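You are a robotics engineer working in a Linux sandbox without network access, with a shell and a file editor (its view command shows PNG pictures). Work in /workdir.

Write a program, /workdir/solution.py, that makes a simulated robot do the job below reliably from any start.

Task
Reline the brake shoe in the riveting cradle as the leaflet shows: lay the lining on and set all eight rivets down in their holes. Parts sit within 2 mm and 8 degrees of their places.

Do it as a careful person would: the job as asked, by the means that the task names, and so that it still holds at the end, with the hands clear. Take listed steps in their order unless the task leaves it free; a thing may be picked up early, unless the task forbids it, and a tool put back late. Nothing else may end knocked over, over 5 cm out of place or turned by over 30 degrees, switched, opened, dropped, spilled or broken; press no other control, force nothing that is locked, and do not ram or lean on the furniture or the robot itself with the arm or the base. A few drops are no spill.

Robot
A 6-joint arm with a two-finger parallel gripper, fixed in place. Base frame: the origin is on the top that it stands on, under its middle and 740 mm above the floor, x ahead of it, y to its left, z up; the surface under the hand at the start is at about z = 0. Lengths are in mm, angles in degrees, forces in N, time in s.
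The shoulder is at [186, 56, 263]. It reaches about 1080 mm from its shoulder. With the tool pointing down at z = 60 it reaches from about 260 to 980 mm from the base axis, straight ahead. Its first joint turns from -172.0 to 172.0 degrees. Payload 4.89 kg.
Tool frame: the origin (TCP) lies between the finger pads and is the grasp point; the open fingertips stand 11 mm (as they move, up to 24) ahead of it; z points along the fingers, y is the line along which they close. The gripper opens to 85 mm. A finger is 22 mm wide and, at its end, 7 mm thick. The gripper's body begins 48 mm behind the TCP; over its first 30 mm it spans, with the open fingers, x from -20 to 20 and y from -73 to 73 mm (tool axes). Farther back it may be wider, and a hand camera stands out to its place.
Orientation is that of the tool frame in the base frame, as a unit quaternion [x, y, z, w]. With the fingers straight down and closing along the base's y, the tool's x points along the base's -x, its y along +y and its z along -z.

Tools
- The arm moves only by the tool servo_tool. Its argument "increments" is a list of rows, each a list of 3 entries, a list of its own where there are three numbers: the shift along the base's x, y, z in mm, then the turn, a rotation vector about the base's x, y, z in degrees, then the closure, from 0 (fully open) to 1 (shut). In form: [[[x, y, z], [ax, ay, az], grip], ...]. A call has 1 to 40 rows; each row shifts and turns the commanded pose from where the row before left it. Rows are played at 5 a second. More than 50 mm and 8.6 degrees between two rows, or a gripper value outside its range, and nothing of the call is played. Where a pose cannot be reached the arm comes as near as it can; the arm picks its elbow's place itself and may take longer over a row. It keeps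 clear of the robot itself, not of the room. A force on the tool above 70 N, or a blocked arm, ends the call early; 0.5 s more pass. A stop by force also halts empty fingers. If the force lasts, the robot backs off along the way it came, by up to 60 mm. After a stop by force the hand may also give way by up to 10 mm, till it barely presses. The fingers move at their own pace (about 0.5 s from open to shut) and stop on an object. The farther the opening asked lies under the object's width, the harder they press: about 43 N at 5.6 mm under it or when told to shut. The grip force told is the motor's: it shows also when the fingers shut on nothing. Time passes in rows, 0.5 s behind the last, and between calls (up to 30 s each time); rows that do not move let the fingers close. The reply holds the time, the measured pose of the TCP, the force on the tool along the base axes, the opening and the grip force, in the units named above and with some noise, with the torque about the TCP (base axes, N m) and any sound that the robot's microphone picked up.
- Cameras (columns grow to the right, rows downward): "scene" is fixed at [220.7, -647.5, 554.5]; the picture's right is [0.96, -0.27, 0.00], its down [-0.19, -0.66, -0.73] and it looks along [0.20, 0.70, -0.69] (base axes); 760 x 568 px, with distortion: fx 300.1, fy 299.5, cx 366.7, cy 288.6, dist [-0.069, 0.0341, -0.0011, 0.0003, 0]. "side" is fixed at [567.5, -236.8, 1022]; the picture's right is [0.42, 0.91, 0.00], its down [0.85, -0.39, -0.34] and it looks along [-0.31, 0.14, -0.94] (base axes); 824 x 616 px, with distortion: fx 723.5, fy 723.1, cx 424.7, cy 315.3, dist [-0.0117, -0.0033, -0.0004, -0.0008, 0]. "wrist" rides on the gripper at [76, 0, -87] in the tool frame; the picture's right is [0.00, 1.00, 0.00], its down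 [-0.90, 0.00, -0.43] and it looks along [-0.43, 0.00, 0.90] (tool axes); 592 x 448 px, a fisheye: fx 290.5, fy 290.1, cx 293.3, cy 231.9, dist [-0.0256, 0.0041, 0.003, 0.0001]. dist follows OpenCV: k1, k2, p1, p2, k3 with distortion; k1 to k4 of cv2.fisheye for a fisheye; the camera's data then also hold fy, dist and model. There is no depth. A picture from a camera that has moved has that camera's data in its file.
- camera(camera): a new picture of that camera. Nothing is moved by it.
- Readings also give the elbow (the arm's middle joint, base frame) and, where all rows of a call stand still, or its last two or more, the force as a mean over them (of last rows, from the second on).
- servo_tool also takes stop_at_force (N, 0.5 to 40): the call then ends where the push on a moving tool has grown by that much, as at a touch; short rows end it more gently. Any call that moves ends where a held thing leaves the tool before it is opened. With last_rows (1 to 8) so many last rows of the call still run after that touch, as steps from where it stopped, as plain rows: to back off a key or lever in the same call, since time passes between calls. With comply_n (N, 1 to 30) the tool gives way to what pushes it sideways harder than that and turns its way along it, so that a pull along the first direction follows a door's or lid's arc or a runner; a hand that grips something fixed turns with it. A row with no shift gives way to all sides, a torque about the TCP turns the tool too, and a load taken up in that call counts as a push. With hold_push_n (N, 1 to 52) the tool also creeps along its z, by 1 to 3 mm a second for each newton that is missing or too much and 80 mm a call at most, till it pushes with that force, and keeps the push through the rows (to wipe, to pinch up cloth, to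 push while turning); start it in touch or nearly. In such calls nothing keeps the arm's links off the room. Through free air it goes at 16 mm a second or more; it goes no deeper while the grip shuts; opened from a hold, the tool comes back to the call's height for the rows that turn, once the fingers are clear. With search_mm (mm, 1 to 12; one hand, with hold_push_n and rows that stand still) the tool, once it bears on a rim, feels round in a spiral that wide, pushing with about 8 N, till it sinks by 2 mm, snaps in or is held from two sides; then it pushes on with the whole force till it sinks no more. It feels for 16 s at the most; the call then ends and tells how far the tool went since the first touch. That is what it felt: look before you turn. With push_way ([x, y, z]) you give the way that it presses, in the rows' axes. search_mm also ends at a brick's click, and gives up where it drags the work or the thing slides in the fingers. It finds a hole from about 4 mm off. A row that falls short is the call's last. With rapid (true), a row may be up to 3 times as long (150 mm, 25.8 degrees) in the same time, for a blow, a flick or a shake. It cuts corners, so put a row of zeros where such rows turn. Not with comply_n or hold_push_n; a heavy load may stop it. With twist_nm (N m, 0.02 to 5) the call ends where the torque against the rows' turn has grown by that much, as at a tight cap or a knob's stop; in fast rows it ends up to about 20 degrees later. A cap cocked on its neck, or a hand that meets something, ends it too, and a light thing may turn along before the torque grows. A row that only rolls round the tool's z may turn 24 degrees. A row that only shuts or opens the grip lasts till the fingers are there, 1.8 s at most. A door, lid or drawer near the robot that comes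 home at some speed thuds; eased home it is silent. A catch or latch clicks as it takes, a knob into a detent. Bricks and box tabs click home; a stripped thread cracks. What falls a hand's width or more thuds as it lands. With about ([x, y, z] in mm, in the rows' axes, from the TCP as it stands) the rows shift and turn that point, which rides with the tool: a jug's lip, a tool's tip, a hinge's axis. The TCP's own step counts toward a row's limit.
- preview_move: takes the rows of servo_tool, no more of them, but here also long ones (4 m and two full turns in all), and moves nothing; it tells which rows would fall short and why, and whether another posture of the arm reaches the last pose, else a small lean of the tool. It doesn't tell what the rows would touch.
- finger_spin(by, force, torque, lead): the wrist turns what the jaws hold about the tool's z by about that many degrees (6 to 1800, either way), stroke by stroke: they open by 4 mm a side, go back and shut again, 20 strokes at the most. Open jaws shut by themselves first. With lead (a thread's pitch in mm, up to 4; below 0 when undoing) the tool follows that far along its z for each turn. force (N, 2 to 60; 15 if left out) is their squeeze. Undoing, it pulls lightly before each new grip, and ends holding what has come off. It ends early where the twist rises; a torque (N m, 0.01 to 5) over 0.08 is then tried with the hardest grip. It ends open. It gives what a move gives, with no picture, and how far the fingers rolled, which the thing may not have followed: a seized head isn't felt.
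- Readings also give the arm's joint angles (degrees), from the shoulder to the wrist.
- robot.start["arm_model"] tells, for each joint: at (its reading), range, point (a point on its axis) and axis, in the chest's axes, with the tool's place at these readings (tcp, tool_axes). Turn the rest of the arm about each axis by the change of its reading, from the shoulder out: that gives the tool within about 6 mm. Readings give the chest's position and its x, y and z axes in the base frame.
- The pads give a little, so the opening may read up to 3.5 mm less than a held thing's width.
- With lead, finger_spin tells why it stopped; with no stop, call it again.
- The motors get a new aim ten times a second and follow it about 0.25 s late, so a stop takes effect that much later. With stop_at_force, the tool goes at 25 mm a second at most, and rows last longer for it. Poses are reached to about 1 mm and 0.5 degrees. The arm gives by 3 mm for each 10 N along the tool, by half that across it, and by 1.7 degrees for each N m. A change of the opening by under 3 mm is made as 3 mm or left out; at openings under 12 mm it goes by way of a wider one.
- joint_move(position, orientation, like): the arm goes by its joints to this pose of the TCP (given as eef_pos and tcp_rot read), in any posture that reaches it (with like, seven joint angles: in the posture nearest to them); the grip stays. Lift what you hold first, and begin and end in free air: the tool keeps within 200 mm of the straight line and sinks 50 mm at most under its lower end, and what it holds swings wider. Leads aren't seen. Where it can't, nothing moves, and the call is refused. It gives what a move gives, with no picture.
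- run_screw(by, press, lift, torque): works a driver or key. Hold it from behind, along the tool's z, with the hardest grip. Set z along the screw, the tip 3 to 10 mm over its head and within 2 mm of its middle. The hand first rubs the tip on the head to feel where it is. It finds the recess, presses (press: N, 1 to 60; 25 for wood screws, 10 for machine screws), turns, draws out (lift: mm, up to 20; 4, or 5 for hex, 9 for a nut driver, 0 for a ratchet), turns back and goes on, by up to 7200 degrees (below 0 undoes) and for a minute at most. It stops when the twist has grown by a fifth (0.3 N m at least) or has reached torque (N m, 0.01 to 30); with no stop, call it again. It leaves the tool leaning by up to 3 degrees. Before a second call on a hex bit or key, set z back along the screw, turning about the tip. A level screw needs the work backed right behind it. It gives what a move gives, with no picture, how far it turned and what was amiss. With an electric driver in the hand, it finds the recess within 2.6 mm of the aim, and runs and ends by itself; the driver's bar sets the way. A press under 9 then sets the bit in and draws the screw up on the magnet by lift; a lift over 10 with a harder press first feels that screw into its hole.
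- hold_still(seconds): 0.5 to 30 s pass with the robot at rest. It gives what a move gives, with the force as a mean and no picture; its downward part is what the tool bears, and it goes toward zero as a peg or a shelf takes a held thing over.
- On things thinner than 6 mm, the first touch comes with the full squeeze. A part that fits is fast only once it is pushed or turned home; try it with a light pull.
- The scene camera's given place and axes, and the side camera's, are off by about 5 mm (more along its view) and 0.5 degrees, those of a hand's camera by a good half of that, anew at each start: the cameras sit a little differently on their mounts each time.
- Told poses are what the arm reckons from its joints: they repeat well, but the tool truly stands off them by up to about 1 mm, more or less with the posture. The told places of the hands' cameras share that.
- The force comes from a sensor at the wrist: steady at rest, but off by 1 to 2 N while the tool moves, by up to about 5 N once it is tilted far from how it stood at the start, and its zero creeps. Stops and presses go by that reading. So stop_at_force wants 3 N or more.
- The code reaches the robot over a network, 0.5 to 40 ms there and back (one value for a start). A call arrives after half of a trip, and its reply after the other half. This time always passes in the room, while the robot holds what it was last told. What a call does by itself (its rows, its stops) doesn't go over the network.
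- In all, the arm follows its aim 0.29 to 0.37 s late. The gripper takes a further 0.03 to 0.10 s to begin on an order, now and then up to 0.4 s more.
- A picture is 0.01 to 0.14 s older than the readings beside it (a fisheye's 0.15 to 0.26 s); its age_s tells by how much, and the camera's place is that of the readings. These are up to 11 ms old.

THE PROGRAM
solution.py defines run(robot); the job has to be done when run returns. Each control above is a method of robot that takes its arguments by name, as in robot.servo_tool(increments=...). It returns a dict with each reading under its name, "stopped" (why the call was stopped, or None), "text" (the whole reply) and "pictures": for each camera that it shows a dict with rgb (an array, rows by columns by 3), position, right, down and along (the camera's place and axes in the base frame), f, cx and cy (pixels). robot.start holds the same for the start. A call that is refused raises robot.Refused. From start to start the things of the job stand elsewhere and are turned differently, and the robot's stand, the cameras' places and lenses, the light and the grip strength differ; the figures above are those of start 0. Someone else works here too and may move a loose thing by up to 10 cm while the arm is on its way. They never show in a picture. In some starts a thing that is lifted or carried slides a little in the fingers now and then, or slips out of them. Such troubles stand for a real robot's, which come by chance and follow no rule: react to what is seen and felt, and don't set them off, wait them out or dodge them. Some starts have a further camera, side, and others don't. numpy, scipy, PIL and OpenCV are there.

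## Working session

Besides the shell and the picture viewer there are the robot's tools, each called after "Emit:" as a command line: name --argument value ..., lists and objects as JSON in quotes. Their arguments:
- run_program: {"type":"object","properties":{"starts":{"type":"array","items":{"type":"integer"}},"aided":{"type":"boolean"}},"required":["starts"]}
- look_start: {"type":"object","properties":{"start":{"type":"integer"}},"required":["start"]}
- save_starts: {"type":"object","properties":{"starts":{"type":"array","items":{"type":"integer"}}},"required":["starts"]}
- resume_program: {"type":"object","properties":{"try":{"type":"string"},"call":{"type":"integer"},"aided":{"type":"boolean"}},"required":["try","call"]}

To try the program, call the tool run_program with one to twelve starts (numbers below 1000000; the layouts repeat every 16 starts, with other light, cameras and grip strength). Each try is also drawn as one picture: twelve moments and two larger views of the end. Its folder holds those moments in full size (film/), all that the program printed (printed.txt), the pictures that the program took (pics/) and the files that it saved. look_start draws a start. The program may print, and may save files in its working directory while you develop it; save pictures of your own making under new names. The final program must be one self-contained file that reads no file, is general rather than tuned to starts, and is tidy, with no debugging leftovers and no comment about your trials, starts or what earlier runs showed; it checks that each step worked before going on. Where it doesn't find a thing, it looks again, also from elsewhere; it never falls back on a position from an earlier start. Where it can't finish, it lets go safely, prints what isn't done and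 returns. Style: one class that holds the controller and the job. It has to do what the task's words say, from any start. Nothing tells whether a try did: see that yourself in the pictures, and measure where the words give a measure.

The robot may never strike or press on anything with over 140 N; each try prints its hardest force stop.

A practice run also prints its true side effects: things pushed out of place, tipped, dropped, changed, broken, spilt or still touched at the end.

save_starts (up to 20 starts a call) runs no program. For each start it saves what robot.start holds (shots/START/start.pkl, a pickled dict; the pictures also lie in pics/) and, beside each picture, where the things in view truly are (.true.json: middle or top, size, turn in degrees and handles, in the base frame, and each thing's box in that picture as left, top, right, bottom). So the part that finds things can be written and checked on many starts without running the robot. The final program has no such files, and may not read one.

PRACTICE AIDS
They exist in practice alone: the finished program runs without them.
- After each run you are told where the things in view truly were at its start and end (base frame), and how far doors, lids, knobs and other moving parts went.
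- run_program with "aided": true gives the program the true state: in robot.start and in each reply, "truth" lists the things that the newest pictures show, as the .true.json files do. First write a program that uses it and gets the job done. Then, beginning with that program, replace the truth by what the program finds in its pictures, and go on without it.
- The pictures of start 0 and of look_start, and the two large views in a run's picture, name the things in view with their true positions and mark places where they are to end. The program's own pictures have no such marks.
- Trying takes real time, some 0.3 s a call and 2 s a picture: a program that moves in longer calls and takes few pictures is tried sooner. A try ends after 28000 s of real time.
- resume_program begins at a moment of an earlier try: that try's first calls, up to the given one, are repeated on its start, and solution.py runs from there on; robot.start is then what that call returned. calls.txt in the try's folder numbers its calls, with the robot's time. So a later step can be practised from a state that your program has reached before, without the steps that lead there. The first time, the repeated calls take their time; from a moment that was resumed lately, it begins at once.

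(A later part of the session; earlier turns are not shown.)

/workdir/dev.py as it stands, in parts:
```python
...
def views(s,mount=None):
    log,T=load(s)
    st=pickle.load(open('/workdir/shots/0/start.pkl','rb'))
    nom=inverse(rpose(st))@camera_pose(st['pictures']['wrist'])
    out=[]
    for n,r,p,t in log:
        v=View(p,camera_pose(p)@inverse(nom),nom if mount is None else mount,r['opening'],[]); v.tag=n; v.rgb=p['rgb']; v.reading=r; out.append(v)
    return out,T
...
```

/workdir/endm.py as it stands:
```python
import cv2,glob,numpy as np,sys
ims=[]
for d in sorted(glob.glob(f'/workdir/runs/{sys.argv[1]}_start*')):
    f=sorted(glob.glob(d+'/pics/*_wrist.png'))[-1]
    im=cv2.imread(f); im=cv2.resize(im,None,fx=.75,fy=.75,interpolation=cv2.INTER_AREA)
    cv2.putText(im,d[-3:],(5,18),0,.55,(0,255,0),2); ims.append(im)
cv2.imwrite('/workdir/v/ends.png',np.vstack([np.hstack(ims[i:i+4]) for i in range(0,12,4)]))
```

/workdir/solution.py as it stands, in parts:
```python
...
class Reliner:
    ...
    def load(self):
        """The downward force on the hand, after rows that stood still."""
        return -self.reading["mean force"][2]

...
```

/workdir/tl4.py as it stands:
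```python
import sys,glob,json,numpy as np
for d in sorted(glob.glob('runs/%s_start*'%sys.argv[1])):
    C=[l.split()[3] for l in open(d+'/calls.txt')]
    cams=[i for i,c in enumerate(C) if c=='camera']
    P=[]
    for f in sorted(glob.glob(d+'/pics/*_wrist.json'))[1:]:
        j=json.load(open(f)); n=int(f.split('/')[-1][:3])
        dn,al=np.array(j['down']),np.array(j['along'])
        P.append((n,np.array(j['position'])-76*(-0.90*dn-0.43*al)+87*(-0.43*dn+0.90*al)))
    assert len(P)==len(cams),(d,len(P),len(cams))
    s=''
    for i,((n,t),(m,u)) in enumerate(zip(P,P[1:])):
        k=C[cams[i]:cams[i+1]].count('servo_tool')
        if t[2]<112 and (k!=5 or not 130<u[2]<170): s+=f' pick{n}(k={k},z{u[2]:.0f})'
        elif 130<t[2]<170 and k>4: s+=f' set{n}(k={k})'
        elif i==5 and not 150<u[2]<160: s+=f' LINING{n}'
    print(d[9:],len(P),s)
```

View /workdir/v/c1.png

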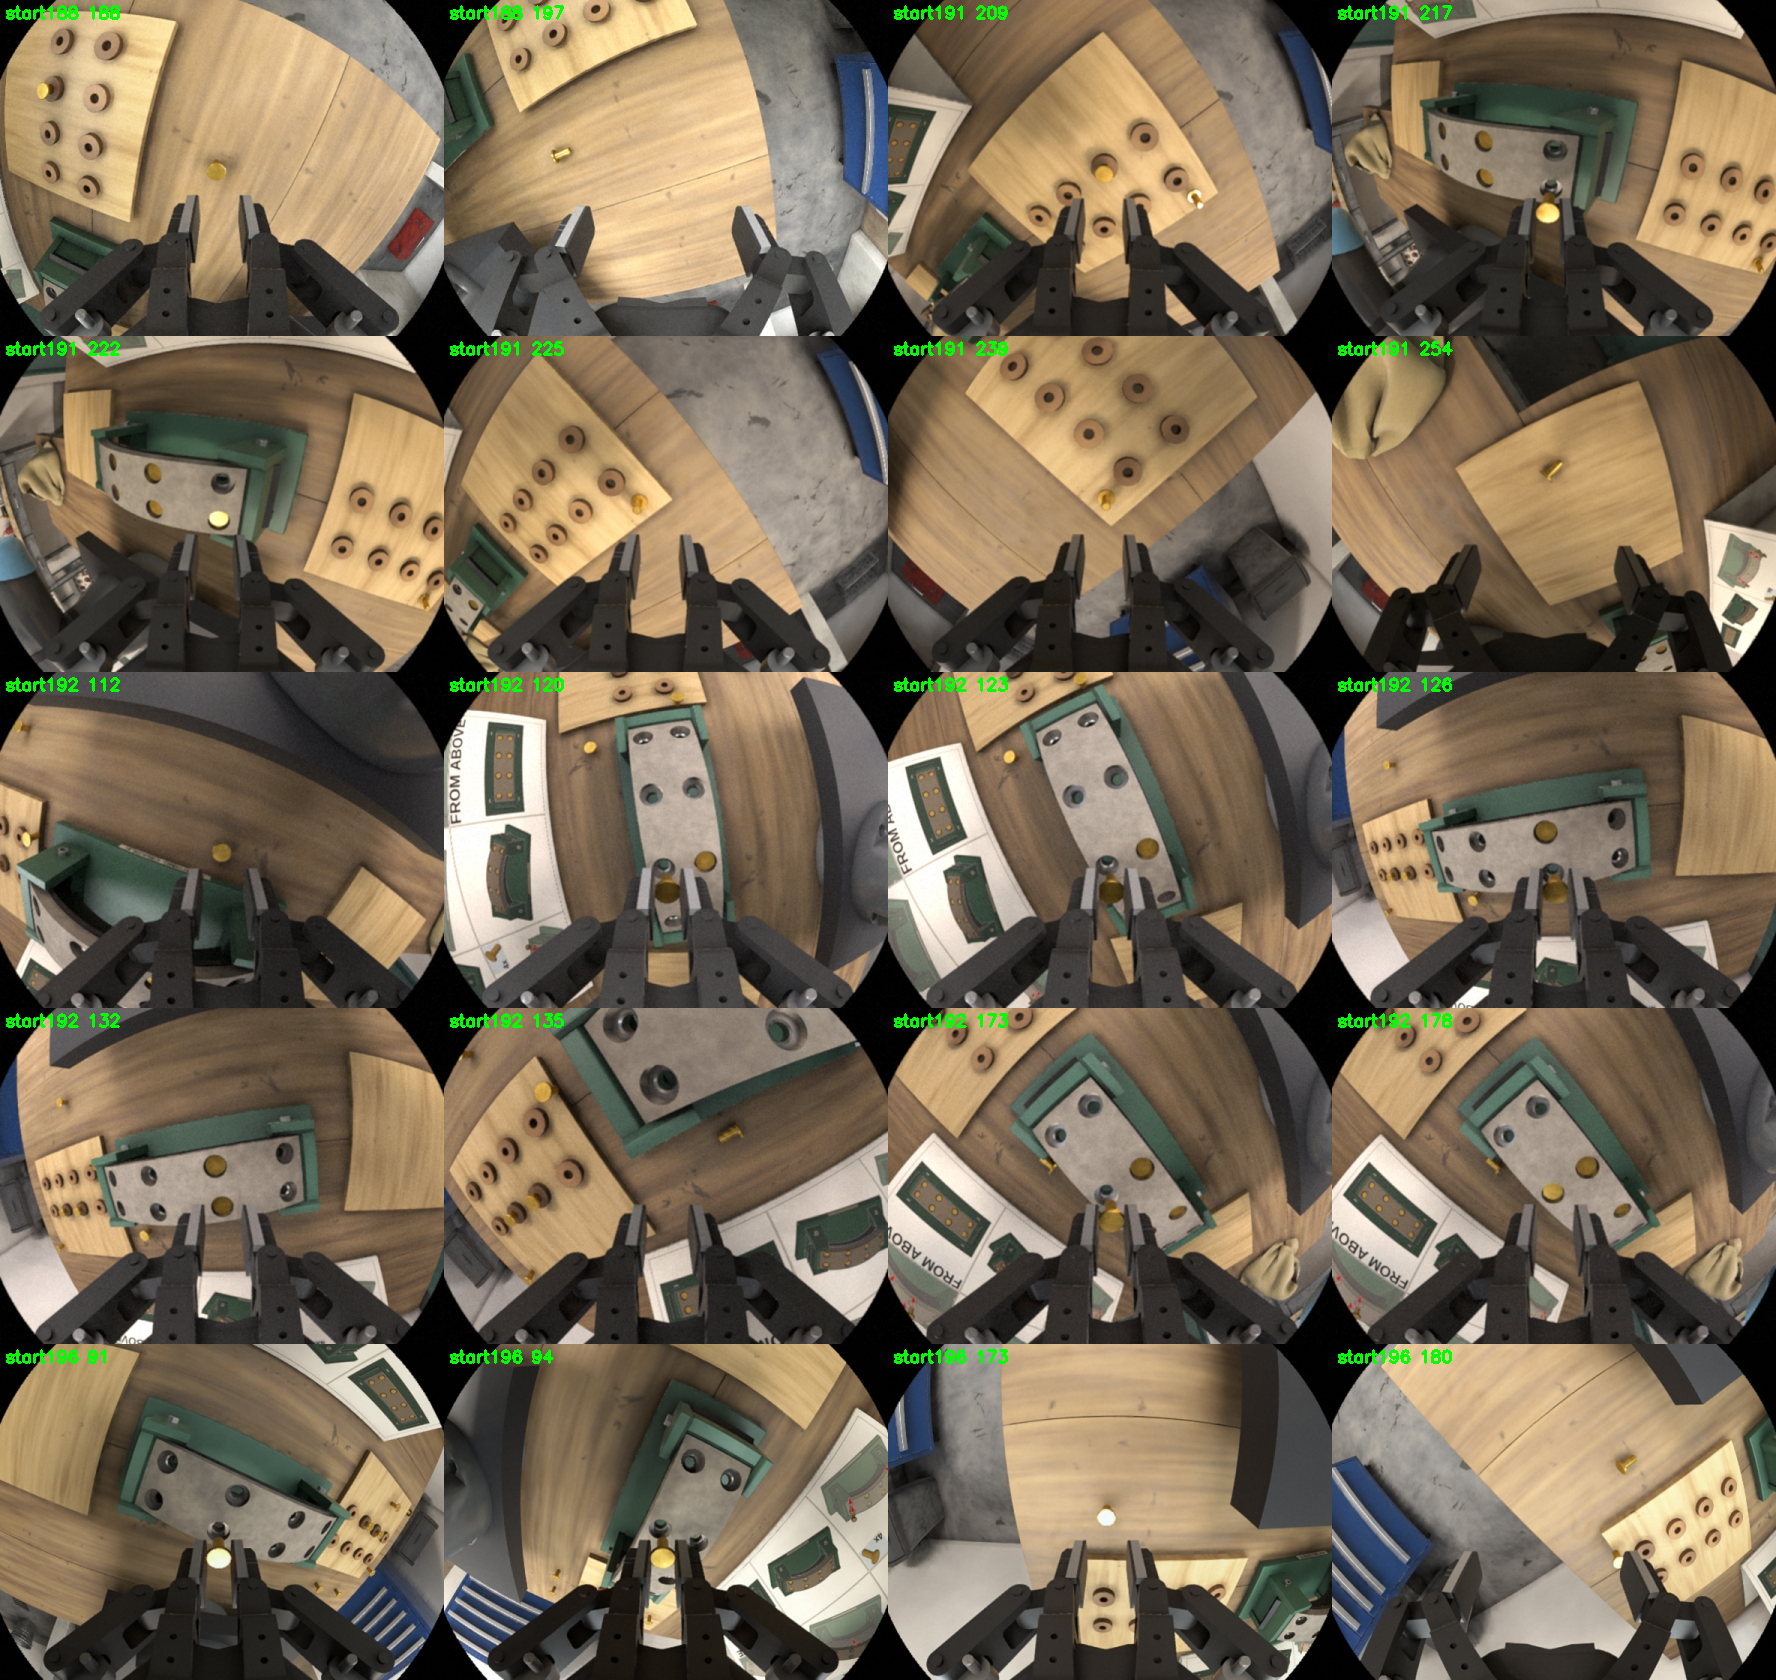

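View /workdir/v/c2.png

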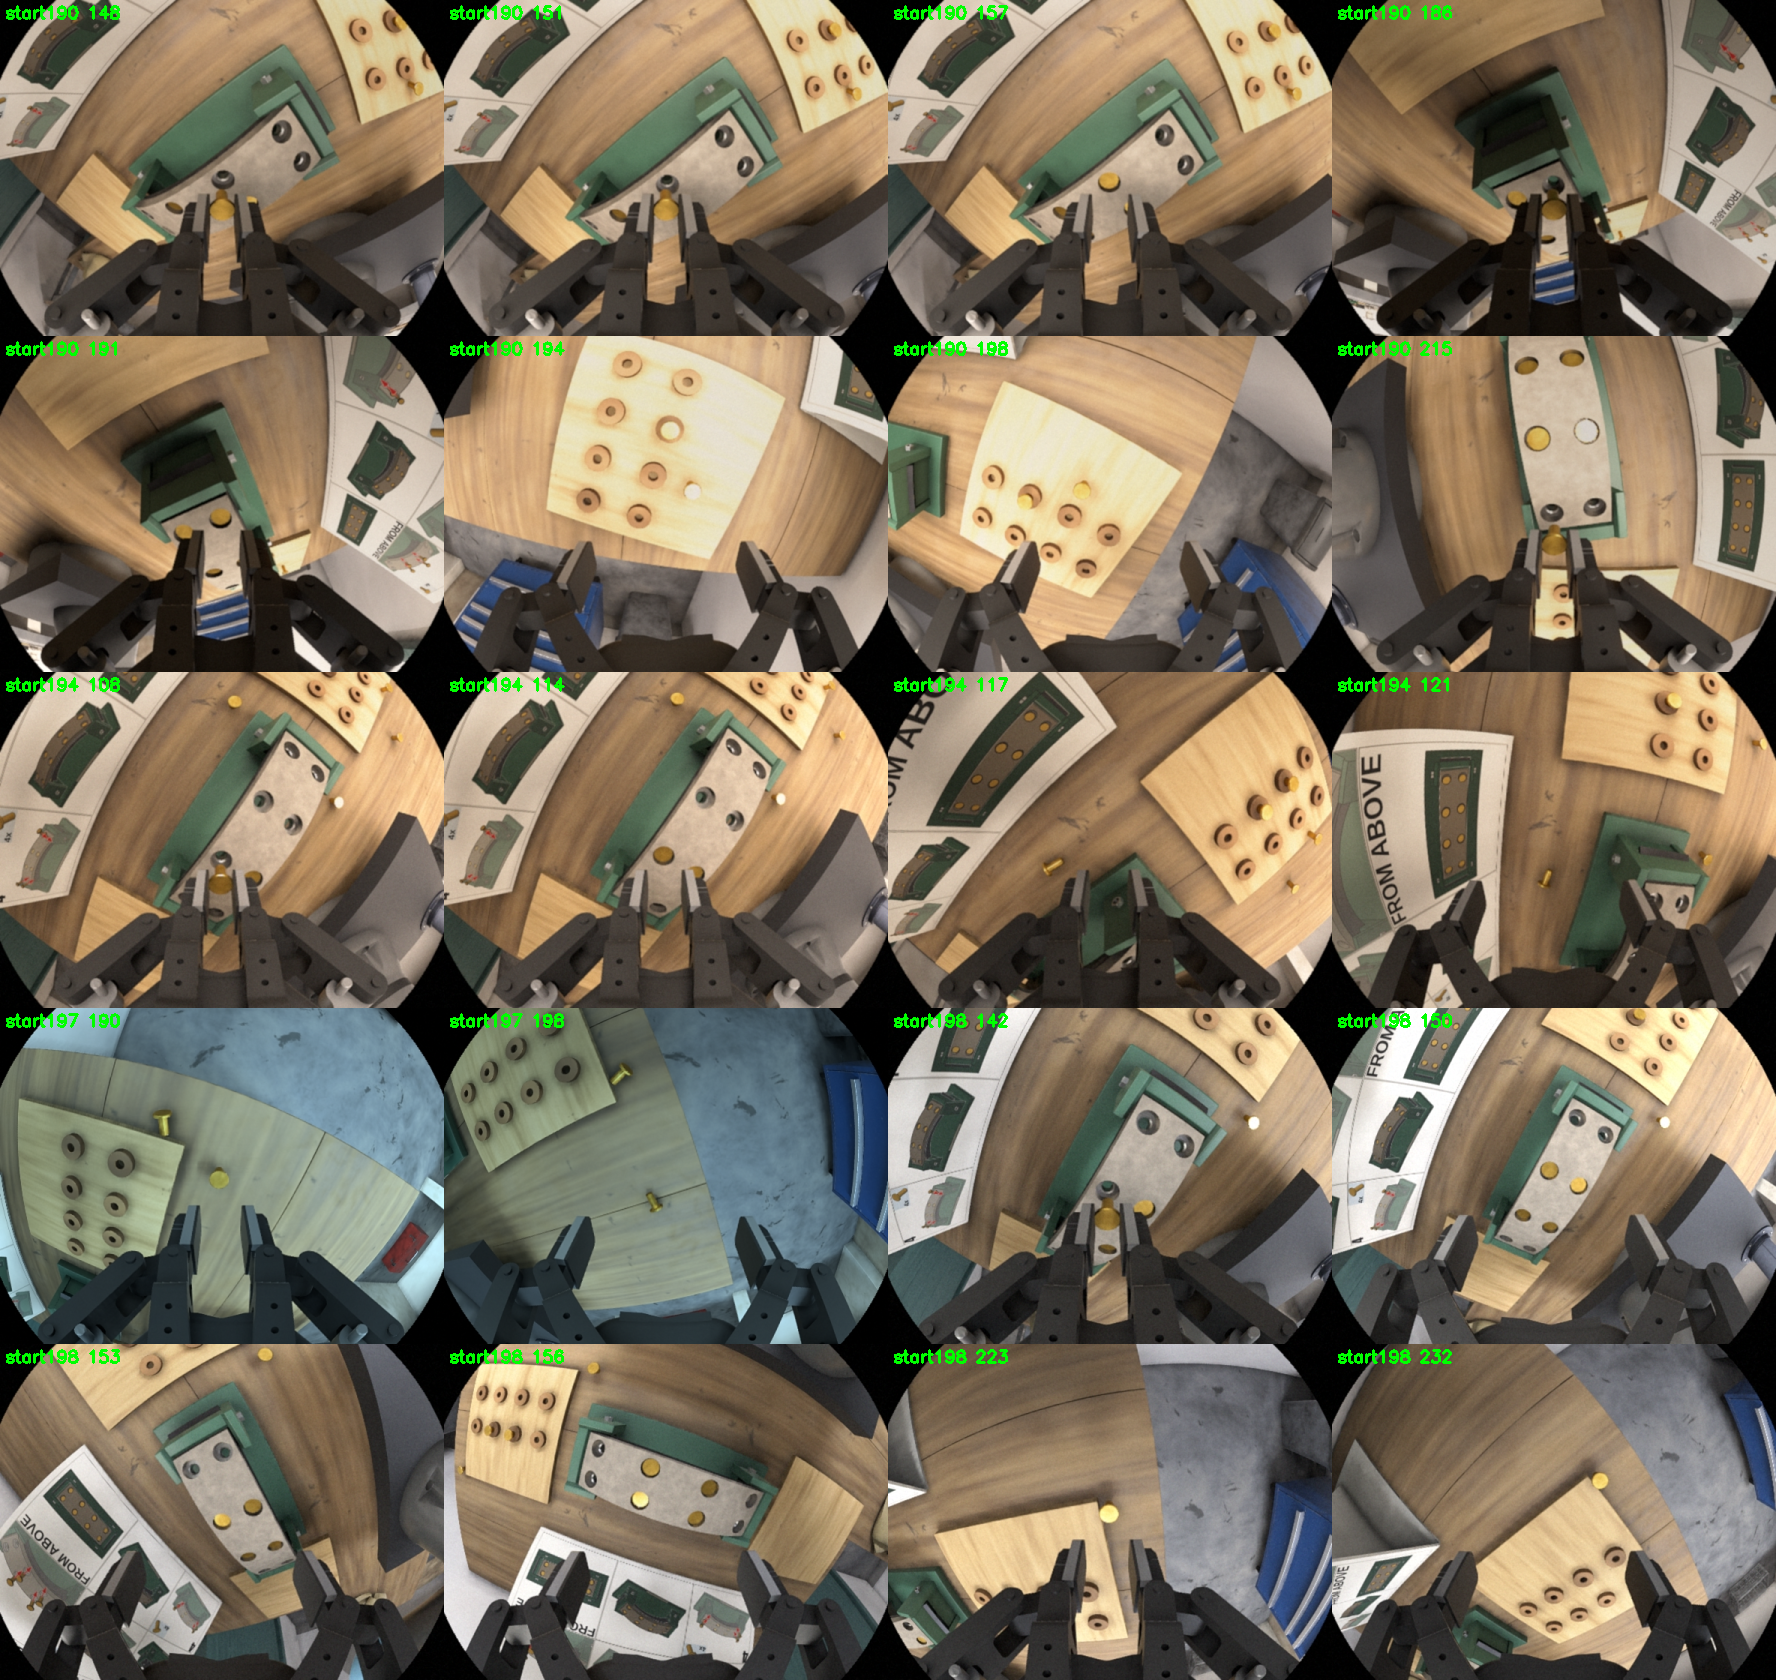

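View /workdir/v/c3.png

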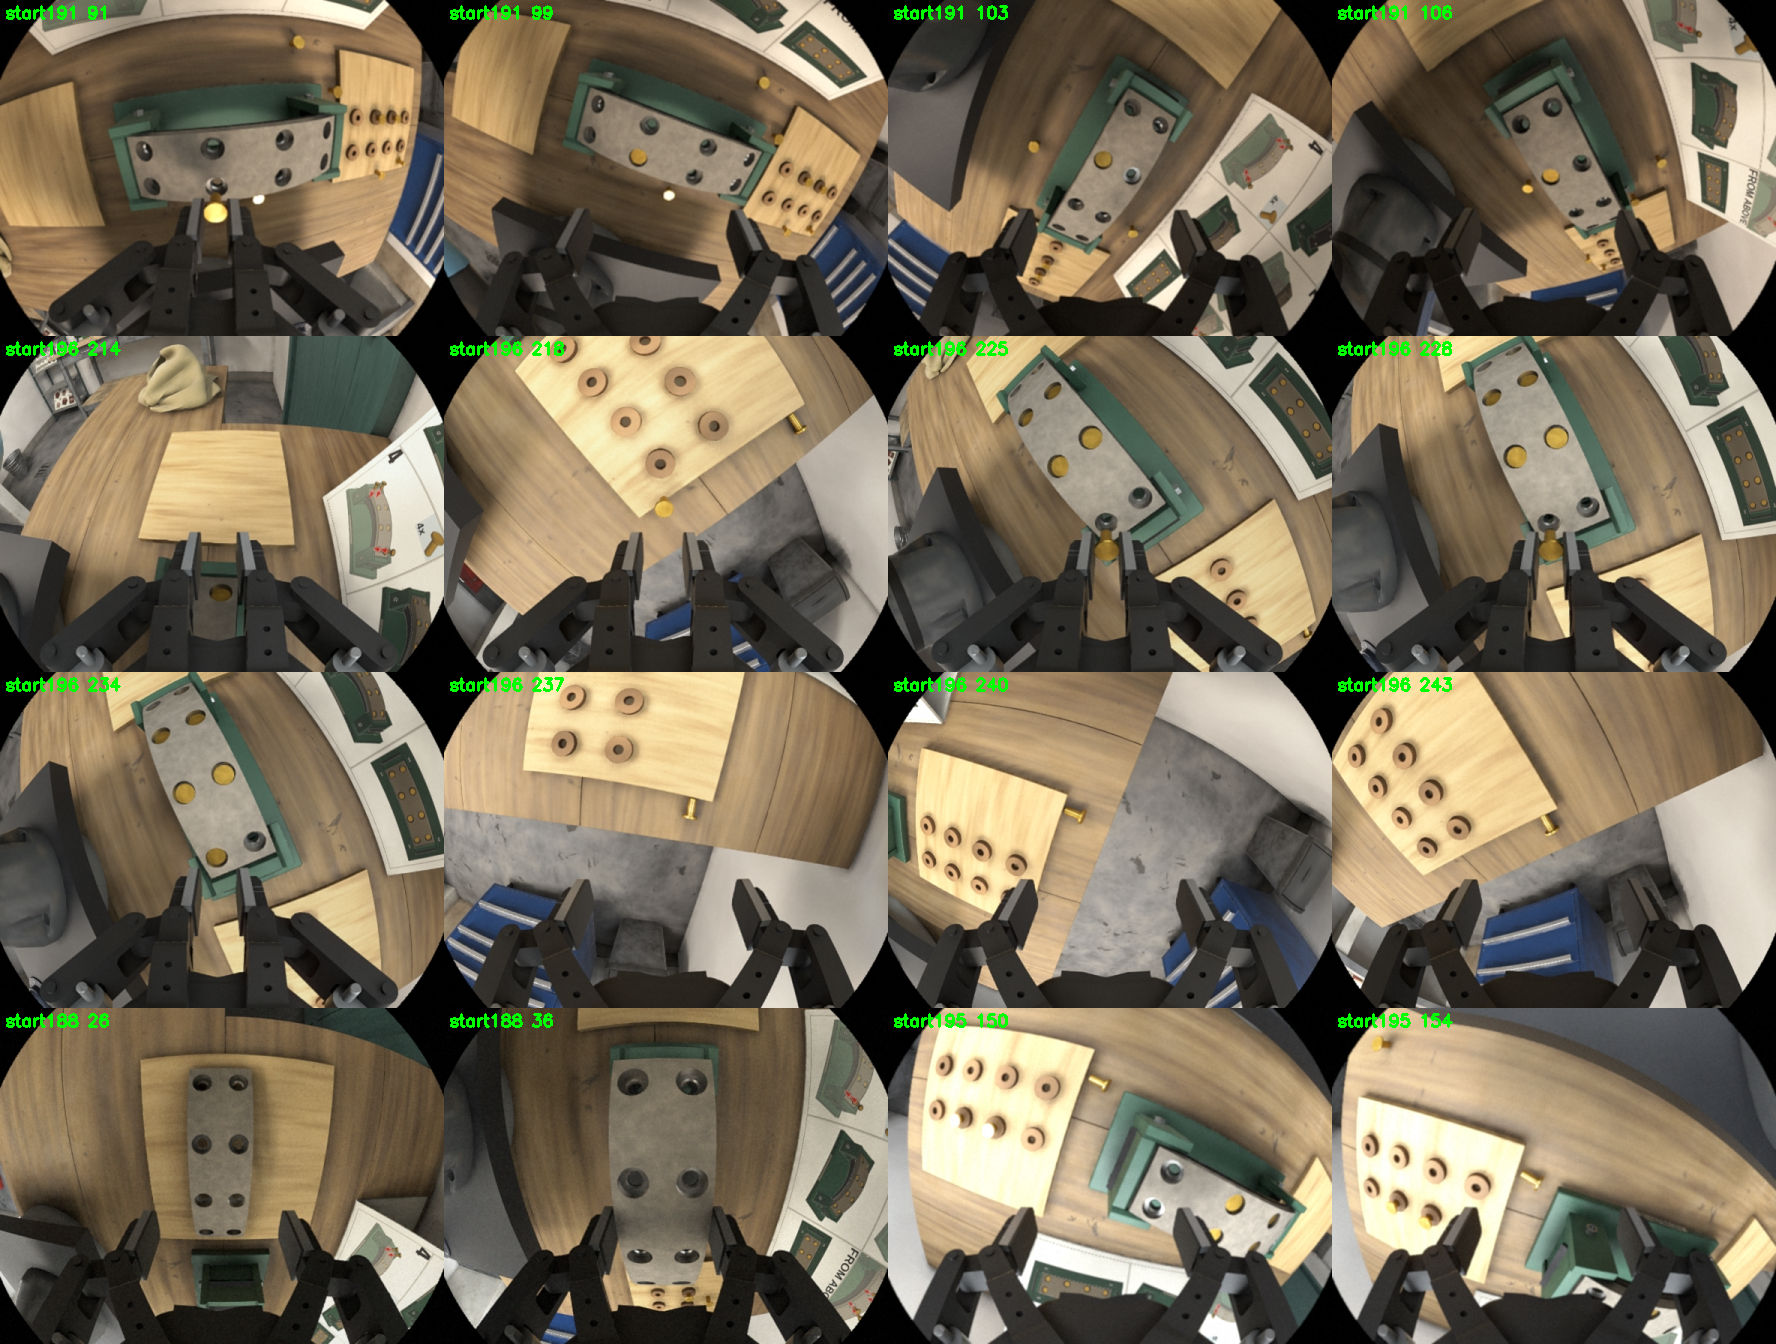

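Emit:
run_program --starts '[200,201,202,203,204,205,206,207,216,217,218,219]'

```text
start 200: the program ran to its end; ended at 370 s after 223 calls; force stops 0; side effects: none; picture: runs/070_start200/film.png
truly, at the start (base frame, mm): new brake lining middle [300.0, 189.0, 32.0], turned -95.0 degrees; brass rivet middle [202.0, -404.0, 6.0], turned -90.0 degrees; brass rivet middle [341.0, -240.0, 22.0], turned 78.0 degrees; brass rivet middle [239.0, -457.0, 10.0], turned -71.0 degrees; brass rivet middle [320.0, -312.0, 22.0], turned -90.0 degrees; brass rivet middle [192.0, -454.0, 10.0], turned -143.0 degrees; brass rivet middle [320.0, -358.0, 22.0], turned -90.0 degrees; brass rivet middle [299.0, -466.0, 10.0], turned 95.0 degrees; brass rivet middle [391.0, -229.0, 10.0], turned 128.0 degrees; relining leaflet middle [563.0, -41.0, 133.0], turned -93.0 degrees; riveting cradle middle [310.0, -75.0, 49.0], turned -90.0 degrees; rivet board middle [315.0, -335.0, 10.0], turned -90.0 degrees
truly, at the end (base frame, mm): new brake lining middle [310.0, -75.0, 89.0], turned -90.0 degrees; brass rivet middle [326.0, -149.0, 76.0], turned -54.0 degrees; brass rivet middle [326.0, -50.0, 92.0], turned 146.0 degrees; brass rivet middle [326.0, -1.0, 77.0], turned 103.0 degrees; brass rivet middle [326.0, -101.0, 92.0], turned -98.0 degrees; brass rivet middle [294.0, -149.0, 76.0], turned -149.0 degrees; brass rivet middle [294.0, -1.0, 77.0], turned -10.0 degrees; brass rivet middle [294.0, -50.0, 92.0], turned 98.0 degrees; brass rivet middle [294.0, -101.0, 92.0], turned 103.0 degrees; riveting cradle middle [310.0, -75.0, 49.0], turned -90.0 degrees; relining leaflet middle [563.0, -41.0, 133.0], turned -93.0 degrees; rivet board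 middle [315.0, -335.0, 10.0], turned -90.0 degrees; lining board middle [320.0, 187.0, 6.0], turned -95.0 degrees

start 201: the program ran to its end; ended at 342 s after 207 calls; force stops 0; side effects: none; picture: runs/070_start201/film.png
truly, at the start (base frame, mm): new brake lining middle [291.0, 202.0, 32.0], turned -90.0 degrees; brass rivet middle [205.0, -390.0, 6.0], turned 109.0 degrees; brass rivet middle [379.0, -256.0, 22.0], turned 47.0 degrees; brass rivet middle [296.0, -412.0, 22.0], turned 161.0 degrees; brass rivet middle [314.0, -319.0, 22.0], turned -81.0 degrees; brass rivet middle [215.0, -199.0, 10.0], turned 29.0 degrees; brass rivet middle [321.0, -364.0, 22.0], turned -81.0 degrees; brass rivet middle [211.0, -89.0, 10.0], turned -59.0 degrees; brass rivet middle [402.0, -333.0, 22.0], turned -132.0 degrees; rivet board middle [312.0, -342.0, 10.0], turned -81.0 degrees
truly, at the end (base frame, mm): new brake lining middle [310.0, -75.0, 89.0], turned -90.0 degrees; brass rivet middle [325.0, -149.0, 76.0], turned -170.0 degrees; brass rivet middle [326.0, -101.0, 92.0], turned 52.0 degrees; brass rivet middle [294.0, -50.0, 92.0], turned -146.0 degrees; brass rivet middle [294.0, -1.0, 76.0], turned -52.0 degrees; brass rivet middle [294.0, -101.0, 92.0], turned 80.0 degrees; brass rivet middle [294.0, -149.0, 76.0], turned -102.0 degrees; brass rivet middle [325.0, -49.0, 92.0], turned -11.0 degrees; brass rivet middle [325.0, -1.0, 76.0], turned -53.0 degrees; riveting cradle middle [310.0, -75.0, 49.0], turned -90.0 degrees; relining leaflet middle [556.0, -38.0, 133.0], turned -93.0 degrees; rivet board middle [312.0, -342.0, 10.0], turned -81.0 degrees; lining board middle [311.0, 202.0, 6.0], turned -90.0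 degrees

start 202: the program ran to its end; ended at 394 s after 238 calls; force stops 0; side effects: none; picture: runs/070_start202/film.png
truly, at the start (base frame, mm): new brake lining middle [299.0, 195.0, 32.0], turned -99.0 degrees; brass rivet middle [304.0, -232.0, 10.0], turned -24.0 degrees; brass rivet middle [412.0, -146.0, 10.0], turned -179.0 degrees; brass rivet middle [202.0, -478.0, 10.0], turned 174.0 degrees; brass rivet middle [340.0, -317.0, 22.0], turned -87.0 degrees; brass rivet middle [180.0, -394.0, 10.0], turned -39.0 degrees; brass rivet middle [342.0, -363.0, 22.0], turned -87.0 degrees; brass rivet middle [232.0, -179.0, 10.0], turned -124.0 degrees; brass rivet middle [373.0, -444.0, 10.0], turned -180.0 degrees; relining leaflet middle [572.0, -101.0, 133.0], turned -90.0 degrees; riveting cradle middle [310.0, -75.0, 49.0], turned -90.0 degrees; lining board middle [319.0, 192.0, 6.0], turned -99.0 degrees
truly, at the end (base frame, mm): new brake lining middle [309.0, -75.0, 89.0], turned -90.0 degrees; brass rivet middle [294.0, -101.0, 92.0], turned -18.0 degrees; brass rivet middle [325.0, -149.0, 76.0], turned 170.0 degrees; brass rivet middle [294.0, -149.0, 76.0], turned 167.0 degrees; brass rivet middle [325.0, -101.0, 92.0], turned -89.0 degrees; brass rivet middle [325.0, -1.0, 77.0], turned 102.0 degrees; brass rivet middle [294.0, -1.0, 77.0], turned -10.0 degrees; brass rivet middle [325.0, -50.0, 92.0], turned -95.0 degrees; brass rivet middle [294.0, -50.0, 92.0], turned -176.0 degrees; riveting cradle middle [310.0, -75.0, 49.0], turned -90.0 degrees; relining leaflet middle [572.0, -101.0, 133.0], turned -90.0 degrees; rivet board middle [336.0, -340.0, 10.0], turned -87.0 degrees; lining board middle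 [319.0, 192.0, 6.0], turned -99.0 degrees; new pad board middle [220.0, -330.0, -163.0], turned -90.0 degrees

start 203: the program ran to its end; ended at 455 s after 256 calls; force stops 0; side effects: none; picture: runs/070_start203/film.png
truly, at the start (base frame, mm): new brake lining middle [53.0, 356.0, 32.0], turned -45.0 degrees; brass rivet middle [195.0, 109.0, 10.0], turned 122.0 degrees; brass rivet middle [576.0, -66.0, 10.0], turned 143.0 degrees; brass rivet middle [532.0, -102.0, 22.0], turned -16.0 degrees; brass rivet middle [474.0, 14.0, 22.0], turned -41.0 degrees; brass rivet middle [433.0, -72.0, 22.0], turned -133.0 degrees; brass rivet middle [508.0, -16.0, 22.0], turned -41.0 degrees; brass rivet middle [460.0, -124.0, 10.0], turned -52.0 degrees; brass rivet middle [505.0, 111.0, 22.0], turned -52.0 degrees; rivet board middle [488.0, -4.0, 10.0], turned -41.0 degrees; riveting cradle middle [272.0, 166.0, 49.0], turned -45.0 degrees
truly, at the end (base frame, mm): new brake lining middle [272.0, 166.0, 89.0], turned -45.0 degrees; brass rivet middle [209.0, 208.0, 77.0], turned -8.0 degrees; brass rivet middle [335.0, 125.0, 76.0], turned 115.0 degrees; brass rivet middle [243.0, 173.0, 92.0], turned 11.0 degrees; brass rivet middle [266.0, 195.0, 92.0], turned -34.0 degrees; brass rivet middle [302.0, 159.0, 92.0], turned -125.0 degrees; brass rivet middle [231.0, 230.0, 76.0], turned 47.0 degrees; brass rivet middle [313.0, 103.0, 76.0], turned -58.0 degrees; brass rivet middle [279.0, 137.0, 92.0], turned -79.0 degrees; riveting cradle middle [272.0, 166.0, 49.0], turned -45.0 degrees; relining leaflet middle [435.0, 384.0, 133.0], turned -45.0 degrees; rivet board middle [488.0, -4.0, 10.0], turned -41.0 degrees; lining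 board middle [67.0, 370.0, 6.0], turned -45.0 degrees; new pad board middle [389.0, -78.0, -163.0], turned -45.0 degrees

start 204: the program ran to its end; ended at 316 s after 193 calls; force stops 0; side effects: none; picture: runs/070_start204/film.png
truly, at the start (base frame, mm): new brake lining middle [295.0, 185.0, 32.0], turned -90.0 degrees; brass rivet middle [179.0, -344.0, 10.0], turned 88.0 degrees; brass rivet middle [391.0, -350.0, 22.0], turned 92.0 degrees; brass rivet middle [198.0, -278.0, 10.0], turned -95.0 degrees; brass rivet middle [353.0, -327.0, 22.0], turned -89.0 degrees; brass rivet middle [197.0, -477.0, 10.0], turned -114.0 degrees; brass rivet middle [354.0, -373.0, 22.0], turned -89.0 degrees; brass rivet middle [265.0, -277.0, 22.0], turned -92.0 degrees; brass rivet middle [429.0, -300.0, 22.0], turned -13.0 degrees; relining leaflet middle [582.0, -84.0, 133.0], turned -90.0 degrees; riveting cradle middle [310.0, -75.0, 49.0], turned -90.0 degrees
truly, at the end (base frame, mm): new brake lining middle [310.0, -75.0, 89.0], turned -90.0 degrees; brass rivet middle [295.0, -149.0, 76.0], turned -143.0 degrees; brass rivet middle [326.0, -1.0, 77.0], turned 149.0 degrees; brass rivet middle [294.0, -101.0, 92.0], turned -94.0 degrees; brass rivet middle [326.0, -101.0, 92.0], turned -93.0 degrees; brass rivet middle [294.0, -50.0, 92.0], turned -119.0 degrees; brass rivet middle [326.0, -149.0, 76.0], turned -35.0 degrees; brass rivet middle [326.0, -50.0, 92.0], turned -32.0 degrees; brass rivet middle [295.0, -1.0, 77.0], turned 52.0 degrees; riveting cradle middle [310.0, -75.0, 49.0], turned -90.0 degrees; relining leaflet middle [582.0, -84.0, 133.0], turned -90.0 degrees; rivet board middle [348.0, -350.0, 10.0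], turned -89.0 degrees; lining board middle [315.0, 185.0, 6.0], turned -90.0 degrees; new pad board middle [220.0, -330.0, -163.0], turned -90.0 degrees

start 205: the program ran to its end; ended at 320 s after 193 calls; force stops 0; side effects: none; picture: runs/070_start205/film.png
truly, at the start (base frame, mm): new brake lining middle [289.0, 286.0, 32.0], turned -88.0 degrees; brass rivet middle [233.0, -239.0, 22.0], turned -115.0 degrees; brass rivet middle [399.0, -71.0, 10.0], turned 23.0 degrees; brass rivet middle [189.0, -294.0, 10.0], turned -157.0 degrees; brass rivet middle [320.0, -212.0, 22.0], turned -90.0 degrees; brass rivet middle [225.0, -106.0, 10.0], turned 38.0 degrees; brass rivet middle [320.0, -258.0, 22.0], turned -90.0 degrees; brass rivet middle [213.0, -33.0, 10.0], turned -143.0 degrees; brass rivet middle [357.0, -378.0, 10.0], turned 98.0 degrees; relining leaflet middle [575.0, 21.0, 133.0], turned -91.0 degrees; riveting cradle middle [310.0, 25.0, 49.0], turned -90.0 degrees; rivet board middle [315.0, -235.0, 10.0], turned -90.0 degrees
truly, at the end (base frame, mm): new brake lining middle [310.0, 25.0, 89.0], turned -90.0 degrees; brass rivet middle [326.0, 99.0, 76.0], turned -44.0 degrees; brass rivet middle [294.0, 0.0, 92.0], turned -16.0 degrees; brass rivet middle [326.0, -49.0, 77.0], turned -158.0 degrees; brass rivet middle [294.0, 99.0, 76.0], turned -31.0 degrees; brass rivet middle [326.0, 0.0, 92.0], turned 30.0 degrees; brass rivet middle [294.0, -49.0, 77.0], turned -89.0 degrees; brass rivet middle [326.0, 51.0, 92.0], turned 169.0 degrees; brass rivet middle [294.0, 51.0, 92.0], turned 147.0 degrees; riveting cradle middle [310.0, 25.0, 49.0], turned -90.0 degrees; rivet board middle [315.0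, -235.0, 10.0], turned -90.0 degrees; relining leaflet middle [575.0, 21.0, 133.0], turned -91.0 degrees; lining board middle [309.0, 287.0, 6.0], turned -88.0 degrees

start 206: the program ran to its end; ended at 314 s after 195 calls; force stops 0; side effects: none; picture: runs/070_start206/film.png
truly, at the start (base frame, mm): new brake lining middle [305.0, 297.0, 32.0], turned -93.0 degrees; brass rivet middle [227.0, -44.0, 10.0], turned -122.0 degrees; brass rivet middle [399.0, -30.0, 10.0], turned -152.0 degrees; brass rivet middle [266.0, -126.0, 10.0], turned 65.0 degrees; brass rivet middle [331.0, -224.0, 22.0], turned -99.0 degrees; brass rivet middle [213.0, -327.0, 22.0], turned -169.0 degrees; brass rivet middle [324.0, -270.0, 22.0], turned -99.0 degrees; brass rivet middle [254.0, -217.0, 22.0], turned 172.0 degrees; brass rivet middle [360.0, -274.0, 22.0], turned -25.0 degrees; rivet board middle [322.0, -246.0, 10.0], turned -99.0 degrees; relining leaflet middle [569.0, 38.0, 133.0], turned -93.0 degrees; riveting cradle middle [310.0, 25.0, 49.0], turned -90.0 degrees
truly, at the end (base frame, mm): new brake lining middle [310.0, 25.0, 89.0], turned -90.0 degrees; brass rivet middle [325.0, 50.0, 92.0], turned 166.0 degrees; brass rivet middle [294.0, -1.0, 92.0], turned 163.0 degrees; brass rivet middle [325.0, -1.0, 92.0], turned 52.0 degrees; brass rivet middle [294.0, 99.0, 77.0], turned -31.0 degrees; brass rivet middle [294.0, 50.0, 92.0], turned 101.0 degrees; brass rivet middle [294.0, -49.0, 76.0], turned -102.0 degrees; brass rivet middle [325.0, 99.0, 77.0], turned -149.0 degrees; brass rivet middle [326.0, -49.0, 76.0], turned 77.0 degrees; riveting cradle middle [310.0, 25.0, 49.0], turned -90.0 degrees; relining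 leaflet middle [569.0, 38.0, 133.0], turned -93.0 degrees; rivet board middle [322.0, -246.0, 10.0], turned -99.0 degrees; lining board middle [325.0, 296.0, 6.0], turned -93.0 degrees

start 207: the program ran to its end; ended at 301 s after 193 calls; force stops 0; side effects: none; picture: runs/070_start207/film.png
truly, at the start (base frame, mm): new brake lining middle [291.0, 215.0, 32.0], turned -94.0 degrees; brass rivet middle [219.0, -109.0, 10.0], turned 0.0 degrees; brass rivet middle [416.0, -166.0, 10.0], turned -67.0 degrees; brass rivet middle [221.0, -339.0, 22.0], turned 175.0 degrees; brass rivet middle [320.0, -312.0, 22.0], turned -90.0 degrees; brass rivet middle [220.0, -425.0, 22.0], turned 171.0 degrees; brass rivet middle [320.0, -358.0, 22.0], turned -90.0 degrees; brass rivet middle [217.0, -462.0, 10.0], turned 46.0 degrees; brass rivet middle [356.0, -224.0, 10.0], turned 10.0 degrees; relining leaflet middle [548.0, -82.0, 133.0], turned -89.0 degrees; rivet board middle [315.0, -335.0, 10.0], turned -90.0 degrees; riveting cradle middle [310.0, -75.0, 49.0], turned -90.0 degrees
truly, at the end (base frame, mm): new brake lining middle [310.0, -75.0, 89.0], turned -90.0 degrees; brass rivet middle [326.0, -49.0, 92.0], turned -12.0 degrees; brass rivet middle [294.0, -100.0, 92.0], turned -56.0 degrees; brass rivet middle [326.0, -1.0, 76.0], turned -116.0 degrees; brass rivet middle [294.0, -1.0, 76.0], turned -78.0 degrees; brass rivet middle [326.0, -149.0, 77.0], turned 159.0 degrees; brass rivet middle [294.0, -149.0, 77.0], turned -37.0 degrees; brass rivet middle [294.0, -49.0, 92.0], turned 96.0 degrees; brass rivet middle [326.0, -101.0, 92.0], turned 33.0 degrees; riveting cradle middle [310.0, -75.0, 49.0], turned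 -90.0 degrees; relining leaflet middle [548.0, -82.0, 133.0], turned -89.0 degrees; rivet board middle [315.0, -335.0, 10.0], turned -90.0 degrees; lining board middle [311.0, 213.0, 6.0], turned -94.0 degrees

start 216: the program ran to its end; ended at 616 s after 359 calls; force stops 0; side effects: none; picture: runs/070_start216/film.png
truly, at the start (base frame, mm): new brake lining middle [300.0, 189.0, 32.0], turned -95.0 degrees; brass rivet middle [202.0, -404.0, 6.0], turned -90.0 degrees; brass rivet middle [341.0, -240.0, 22.0], turned 78.0 degrees; brass rivet middle [239.0, -457.0, 10.0], turned -71.0 degrees; brass rivet middle [320.0, -312.0, 22.0], turned -90.0 degrees; brass rivet middle [192.0, -454.0, 10.0], turned -143.0 degrees; brass rivet middle [320.0, -358.0, 22.0], turned -90.0 degrees; brass rivet middle [299.0, -466.0, 10.0], turned 95.0 degrees; brass rivet middle [391.0, -229.0, 10.0], turned 128.0 degrees; relining leaflet middle [563.0, -41.0, 133.0], turned -93.0 degrees; rivet board middle [315.0, -335.0, 10.0], turned -90.0 degrees; riveting cradle middle [310.0, -75.0, 49.0], turned -90.0 degrees
truly, at the end (base frame, mm): new brake lining middle [310.0, -75.0, 89.0], turned -90.0 degrees; brass rivet middle [326.0, -149.0, 77.0], turned -57.0 degrees; brass rivet middle [326.0, -49.0, 92.0], turned 79.0 degrees; brass rivet middle [326.0, -1.0, 76.0], turned 54.0 degrees; brass rivet middle [325.0, -100.0, 92.0], turned -78.0 degrees; brass rivet middle [294.0, -149.0, 77.0], turned 102.0 degrees; brass rivet middle [294.0, -1.0, 76.0], turned -53.0 degrees; brass rivet middle [294.0, -49.0, 92.0], turned 124.0 degrees; brass rivet middle [294.0, -100.0, 92.0], turned 124.0 degrees; riveting cradle middle [310.0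, -75.0, 49.0], turned -90.0 degrees; rivet board middle [315.0, -335.0, 10.0], turned -90.0 degrees; relining leaflet middle [563.0, -41.0, 133.0], turned -93.0 degrees; lining board middle [320.0, 187.0, 6.0], turned -95.0 degrees

start 217: the program ran to its end; ended at 386 s after 224 calls; force stops 0; side effects: none; picture: runs/070_start217/film.png
truly, at the start (base frame, mm): new brake lining middle [291.0, 202.0, 32.0], turned -90.0 degrees; brass rivet middle [205.0, -390.0, 6.0], turned 109.0 degrees; brass rivet middle [379.0, -256.0, 22.0], turned 47.0 degrees; brass rivet middle [296.0, -412.0, 22.0], turned 161.0 degrees; brass rivet middle [314.0, -319.0, 22.0], turned -81.0 degrees; brass rivet middle [215.0, -199.0, 10.0], turned 29.0 degrees; brass rivet middle [321.0, -364.0, 22.0], turned -81.0 degrees; brass rivet middle [211.0, -89.0, 10.0], turned -59.0 degrees; brass rivet middle [402.0, -333.0, 22.0], turned -132.0 degrees; rivet board middle [312.0, -342.0, 10.0], turned -81.0 degrees; riveting cradle middle [310.0, -75.0, 49.0], turned -90.0 degrees
truly, at the end (base frame, mm): new brake lining middle [309.0, -75.0, 89.0], turned -90.0 degrees; brass rivet middle [325.0, -1.0, 76.0], turned 55.0 degrees; brass rivet middle [326.0, -149.0, 76.0], turned 91.0 degrees; brass rivet middle [294.0, -149.0, 76.0], turned 170.0 degrees; brass rivet middle [294.0, -50.0, 92.0], turned -56.0 degrees; brass rivet middle [294.0, -101.0, 92.0], turned 32.0 degrees; brass rivet middle [294.0, -1.0, 76.0], turned 78.0 degrees; brass rivet middle [325.0, -50.0, 92.0], turned -13.0 degrees; brass rivet middle [325.0, -100.0, 92.0], turned -147.0 degrees; riveting cradle middle [310.0, -75.0, 49.0], turned -90.0 degrees; relining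 leaflet middle [556.0, -38.0, 133.0], turned -93.0 degrees; rivet board middle [312.0, -342.0, 10.0], turned -81.0 degrees; lining board middle [311.0, 202.0, 6.0], turned -90.0 degrees

start 218: the program ran to its end; ended at 340 s after 212 calls; force stops 0; side effects: none; picture: runs/070_start218/film.png
truly, at the start (base frame, mm): new brake lining middle [299.0, 195.0, 32.0], turned -99.0 degrees; brass rivet middle [304.0, -232.0, 10.0], turned -24.0 degrees; brass rivet middle [412.0, -146.0, 10.0], turned -179.0 degrees; brass rivet middle [202.0, -478.0, 10.0], turned 174.0 degrees; brass rivet middle [340.0, -317.0, 22.0], turned -87.0 degrees; brass rivet middle [180.0, -394.0, 10.0], turned -39.0 degrees; brass rivet middle [342.0, -363.0, 22.0], turned -87.0 degrees; brass rivet middle [232.0, -179.0, 10.0], turned -124.0 degrees; brass rivet middle [373.0, -444.0, 10.0], turned -180.0 degrees; relining leaflet middle [572.0, -101.0, 133.0], turned -90.0 degrees; riveting cradle middle [310.0, -75.0, 49.0], turned -90.0 degrees
truly, at the end (base frame, mm): new brake lining middle [310.0, -74.0, 89.0], turned -90.0 degrees; brass rivet middle [325.0, -100.0, 92.0], turned -31.0 degrees; brass rivet middle [294.0, -100.0, 92.0], turned 146.0 degrees; brass rivet middle [325.0, -149.0, 77.0], turned -148.0 degrees; brass rivet middle [325.0, -1.0, 76.0], turned -31.0 degrees; brass rivet middle [294.0, -149.0, 77.0], turned 31.0 degrees; brass rivet middle [294.0, -1.0, 76.0], turned 31.0 degrees; brass rivet middle [325.0, -49.0, 92.0], turned -124.0 degrees; brass rivet middle [294.0, -49.0, 92.0], turned -169.0 degrees; riveting cradle middle [310.0, -75.0, 49.0], turned -90.0 degrees; relining leaflet middle [572.0, -101.0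, 133.0], turned -90.0 degrees; rivet board middle [336.0, -340.0, 10.0], turned -87.0 degrees; lining board middle [319.0, 192.0, 6.0], turned -99.0 degrees

start 219: the program ran to its end; ended at 351 s after 217 calls; force stops 0; side effects: none; picture: runs/070_start219/film.png
truly, at the start (base frame, mm): new brake lining middle [53.0, 356.0, 32.0], turned -45.0 degrees; brass rivet middle [195.0, 109.0, 10.0], turned 122.0 degrees; brass rivet middle [576.0, -66.0, 10.0], turned 143.0 degrees; brass rivet middle [532.0, -102.0, 22.0], turned -16.0 degrees; brass rivet middle [474.0, 14.0, 22.0], turned -41.0 degrees; brass rivet middle [433.0, -72.0, 22.0], turned -133.0 degrees; brass rivet middle [508.0, -16.0, 22.0], turned -41.0 degrees; brass rivet middle [460.0, -124.0, 10.0], turned -52.0 degrees; brass rivet middle [505.0, 111.0, 22.0], turned -52.0 degrees; rivet board middle [488.0, -4.0, 10.0], turned -41.0 degrees
truly, at the end (base frame, mm): new brake lining middle [272.0, 166.0, 89.0], turned -45.0 degrees; brass rivet middle [265.0, 196.0, 92.0], turned -163.0 degrees; brass rivet middle [335.0, 125.0, 77.0], turned -149.0 degrees; brass rivet middle [243.0, 173.0, 92.0], turned 12.0 degrees; brass rivet middle [302.0, 160.0, 92.0], turned -29.0 degrees; brass rivet middle [209.0, 208.0, 76.0], turned -8.0 degrees; brass rivet middle [231.0, 230.0, 76.0], turned 66.0 degrees; brass rivet middle [313.0, 103.0, 76.0], turned -9.0 degrees; brass rivet middle [279.0, 137.0, 92.0], turned -79.0 degrees; riveting cradle middle [272.0, 166.0, 49.0], turned -45.0 degrees; relining leaflet middle [435.0, 384.0, 133.0], turned -45.0 degrees; rivet board middle [488.0, -4.0, 10.0], turned -41.0 degrees; lining board middle [67.0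, 371.0, 6.0], turned -45.0 degrees
```

```bash
cd /workdir; cmp solution.py final_v10.py && echo final_in_place; python3 - <<'E'
import glob,json,collections
C=collections.Counter()
for f in glob.glob('shots/*/**/*.true.json',recursive=True)+glob.glob('start0/pics/*.true.json'):
    j=json.load(open(f)); j=j if isinstance(j,list) else j.get('things',j)
    for t in j:
        if isinstance(t,dict) and 'pad' in t.get('name',''): C[(t['name'],str(t.get('centre')))]+=1
print(C)
import pickle
C=collections.Counter()
for f in glob.glob('runs/06[678]_start*/views.pkl'):
    for i,v in enumerate(pickle.load(open(f,'rb'))[0]):
        for t in v[4] or []:
            if 'pad' in t['name']: C[(f[5:17],t['name'],str(t['centre']))]=min(C.get((f[5:17],t['name'],str(t['centre'])),999),v[3])
print(C)
E
python3 tl4.py 070 | sed 's/set2[56](k=.) set3[56](k=.)//'; cat runs/070_start*/printed.txt; python3 endm.py 070; for s in 200 201 202 203 216 217 218 219; do echo -n "$s: "; ls runs/070_start$s/pics/*_wrist.png | sed 's/.*\///; s/_wrist.png//' | tr '\n' ' '; echo; done
```

```text
final_in_place
Counter()
Counter({('067_start181', 'pad kit board', '[230.0, -367.0, -289.0]'): 111.0, ('068_start184', 'pad kit board', '[230.0, -367.0, -289.0]'): 107.9, ('067_start176', 'pad kit board', '[230.0, -367.0, -289.0]'): 107.5, ('068_start176', 'pad kit board', '[230.0, -367.0, -289.0]'): 107.2})
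start200 51   set108(k=5) set195(k=5) set242(k=5)
start201 46   set126(k=5) set224(k=5)
start202 51   pick118(k=6,z198) pick225(k=12,z123)
start203 56   pick103(k=7,z137) pick176(k=5,z79) pick184(k=5,z123) set211(k=5) set264(k=5)
start204 42   set197(k=5)
start205 42   set108(k=5) set144(k=5) set162(k=5)
start206 43   set197(k=5)
start207 42  
start216 80   set91(k=5) set110(k=5) set145(k=5) set164(k=5) pick184(k=6,z122) pick206(k=5,z76) pick213(k=1,z82) pick217(k=1,z80) pick220(k=5,z122) pick249(k=1,z81) pick252(k=5,z122) pick285(k=6,z197) pick305(k=5,z80) pick312(k=5,z122) pick329(k=6,z122) pick348(k=6,z135)
start217 50   set90(k=5) set172(k=5) set219(k=5)
start218 46   set142(k=5) pick152(k=6,z123) set180(k=5)
start219 47  set25(k=9) set65(k=5) set118(k=5)
200: 000 004 008 011 015 019 026 036 044 048 052 059 062 065 069 072 075 081 090 096 099 108 116 119 123 126 129 133 136 144 150 153 161 167 170 178 183 187 195 202 208 216 221 224 228 231 234 242 249 252 255 258 
201: 000 005 008 012 015 019 026 036 046 049 053 060 063 066 070 073 076 082 091 097 101 109 115 118 126 134 137 145 151 154 162 167 171 178 184 190 198 203 206 210 213 216 224 231 234 237 240 
202: 000 004 008 011 015 019 026 036 046 049 053 060 063 066 070 073 076 082 091 097 100 108 114 118 128 131 134 138 146 151 155 163 168 171 179 185 189 197 202 208 216 221 225 241 244 248 251 259 262 267 271 274 
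203: 000 004 008 011 015 019 025 035 046 049 053 060 063 067 070 073 077 083 092 098 103 114 118 121 125 133 138 142 150 155 159 166 172 176 184 191 194 198 203 211 219 222 225 229 232 237 241 248 254 257 264 271 274 282 287 290 293 
216: 000 004 008 011 015 019 026 036 046 049 053 060 063 066 070 073 076 082 091 098 102 110 117 120 128 134 137 145 153 156 164 171 174 181 184 194 197 200 206 213 217 220 227 231 234 237 244 249 252 259 263 266 269 277 282 285 295 298 301 305 312 320 323 326 329 338 342 345 348 357 362 365 368 371 374 377 385 390 394 397 400 
217: 000 005 008 012 015 019 026 036 044 048 052 059 062 065 069 072 075 081 090 097 100 110 113 121 127 131 139 144 147 155 161 164 172 179 182 186 189 195 203 208 212 219 226 229 232 235 239 246 252 255 258 
218: 000 004 008 011 015 019 026 036 044 048 052 059 062 065 069 072 075 081 090 096 099 107 113 117 125 130 134 142 149 152 162 165 169 172 180 187 190 198 203 210 217 223 226 233 239 242 245 
219: 000 004 008 011 015 019 025 040 044 047 050 055 065 074 077 081 088 091 094 098 101 104 110 118 125 130 138 144 147 155 161 164 172 177 181 189 194 197 205 211 214 222 227 230 238 243 247 250 
```

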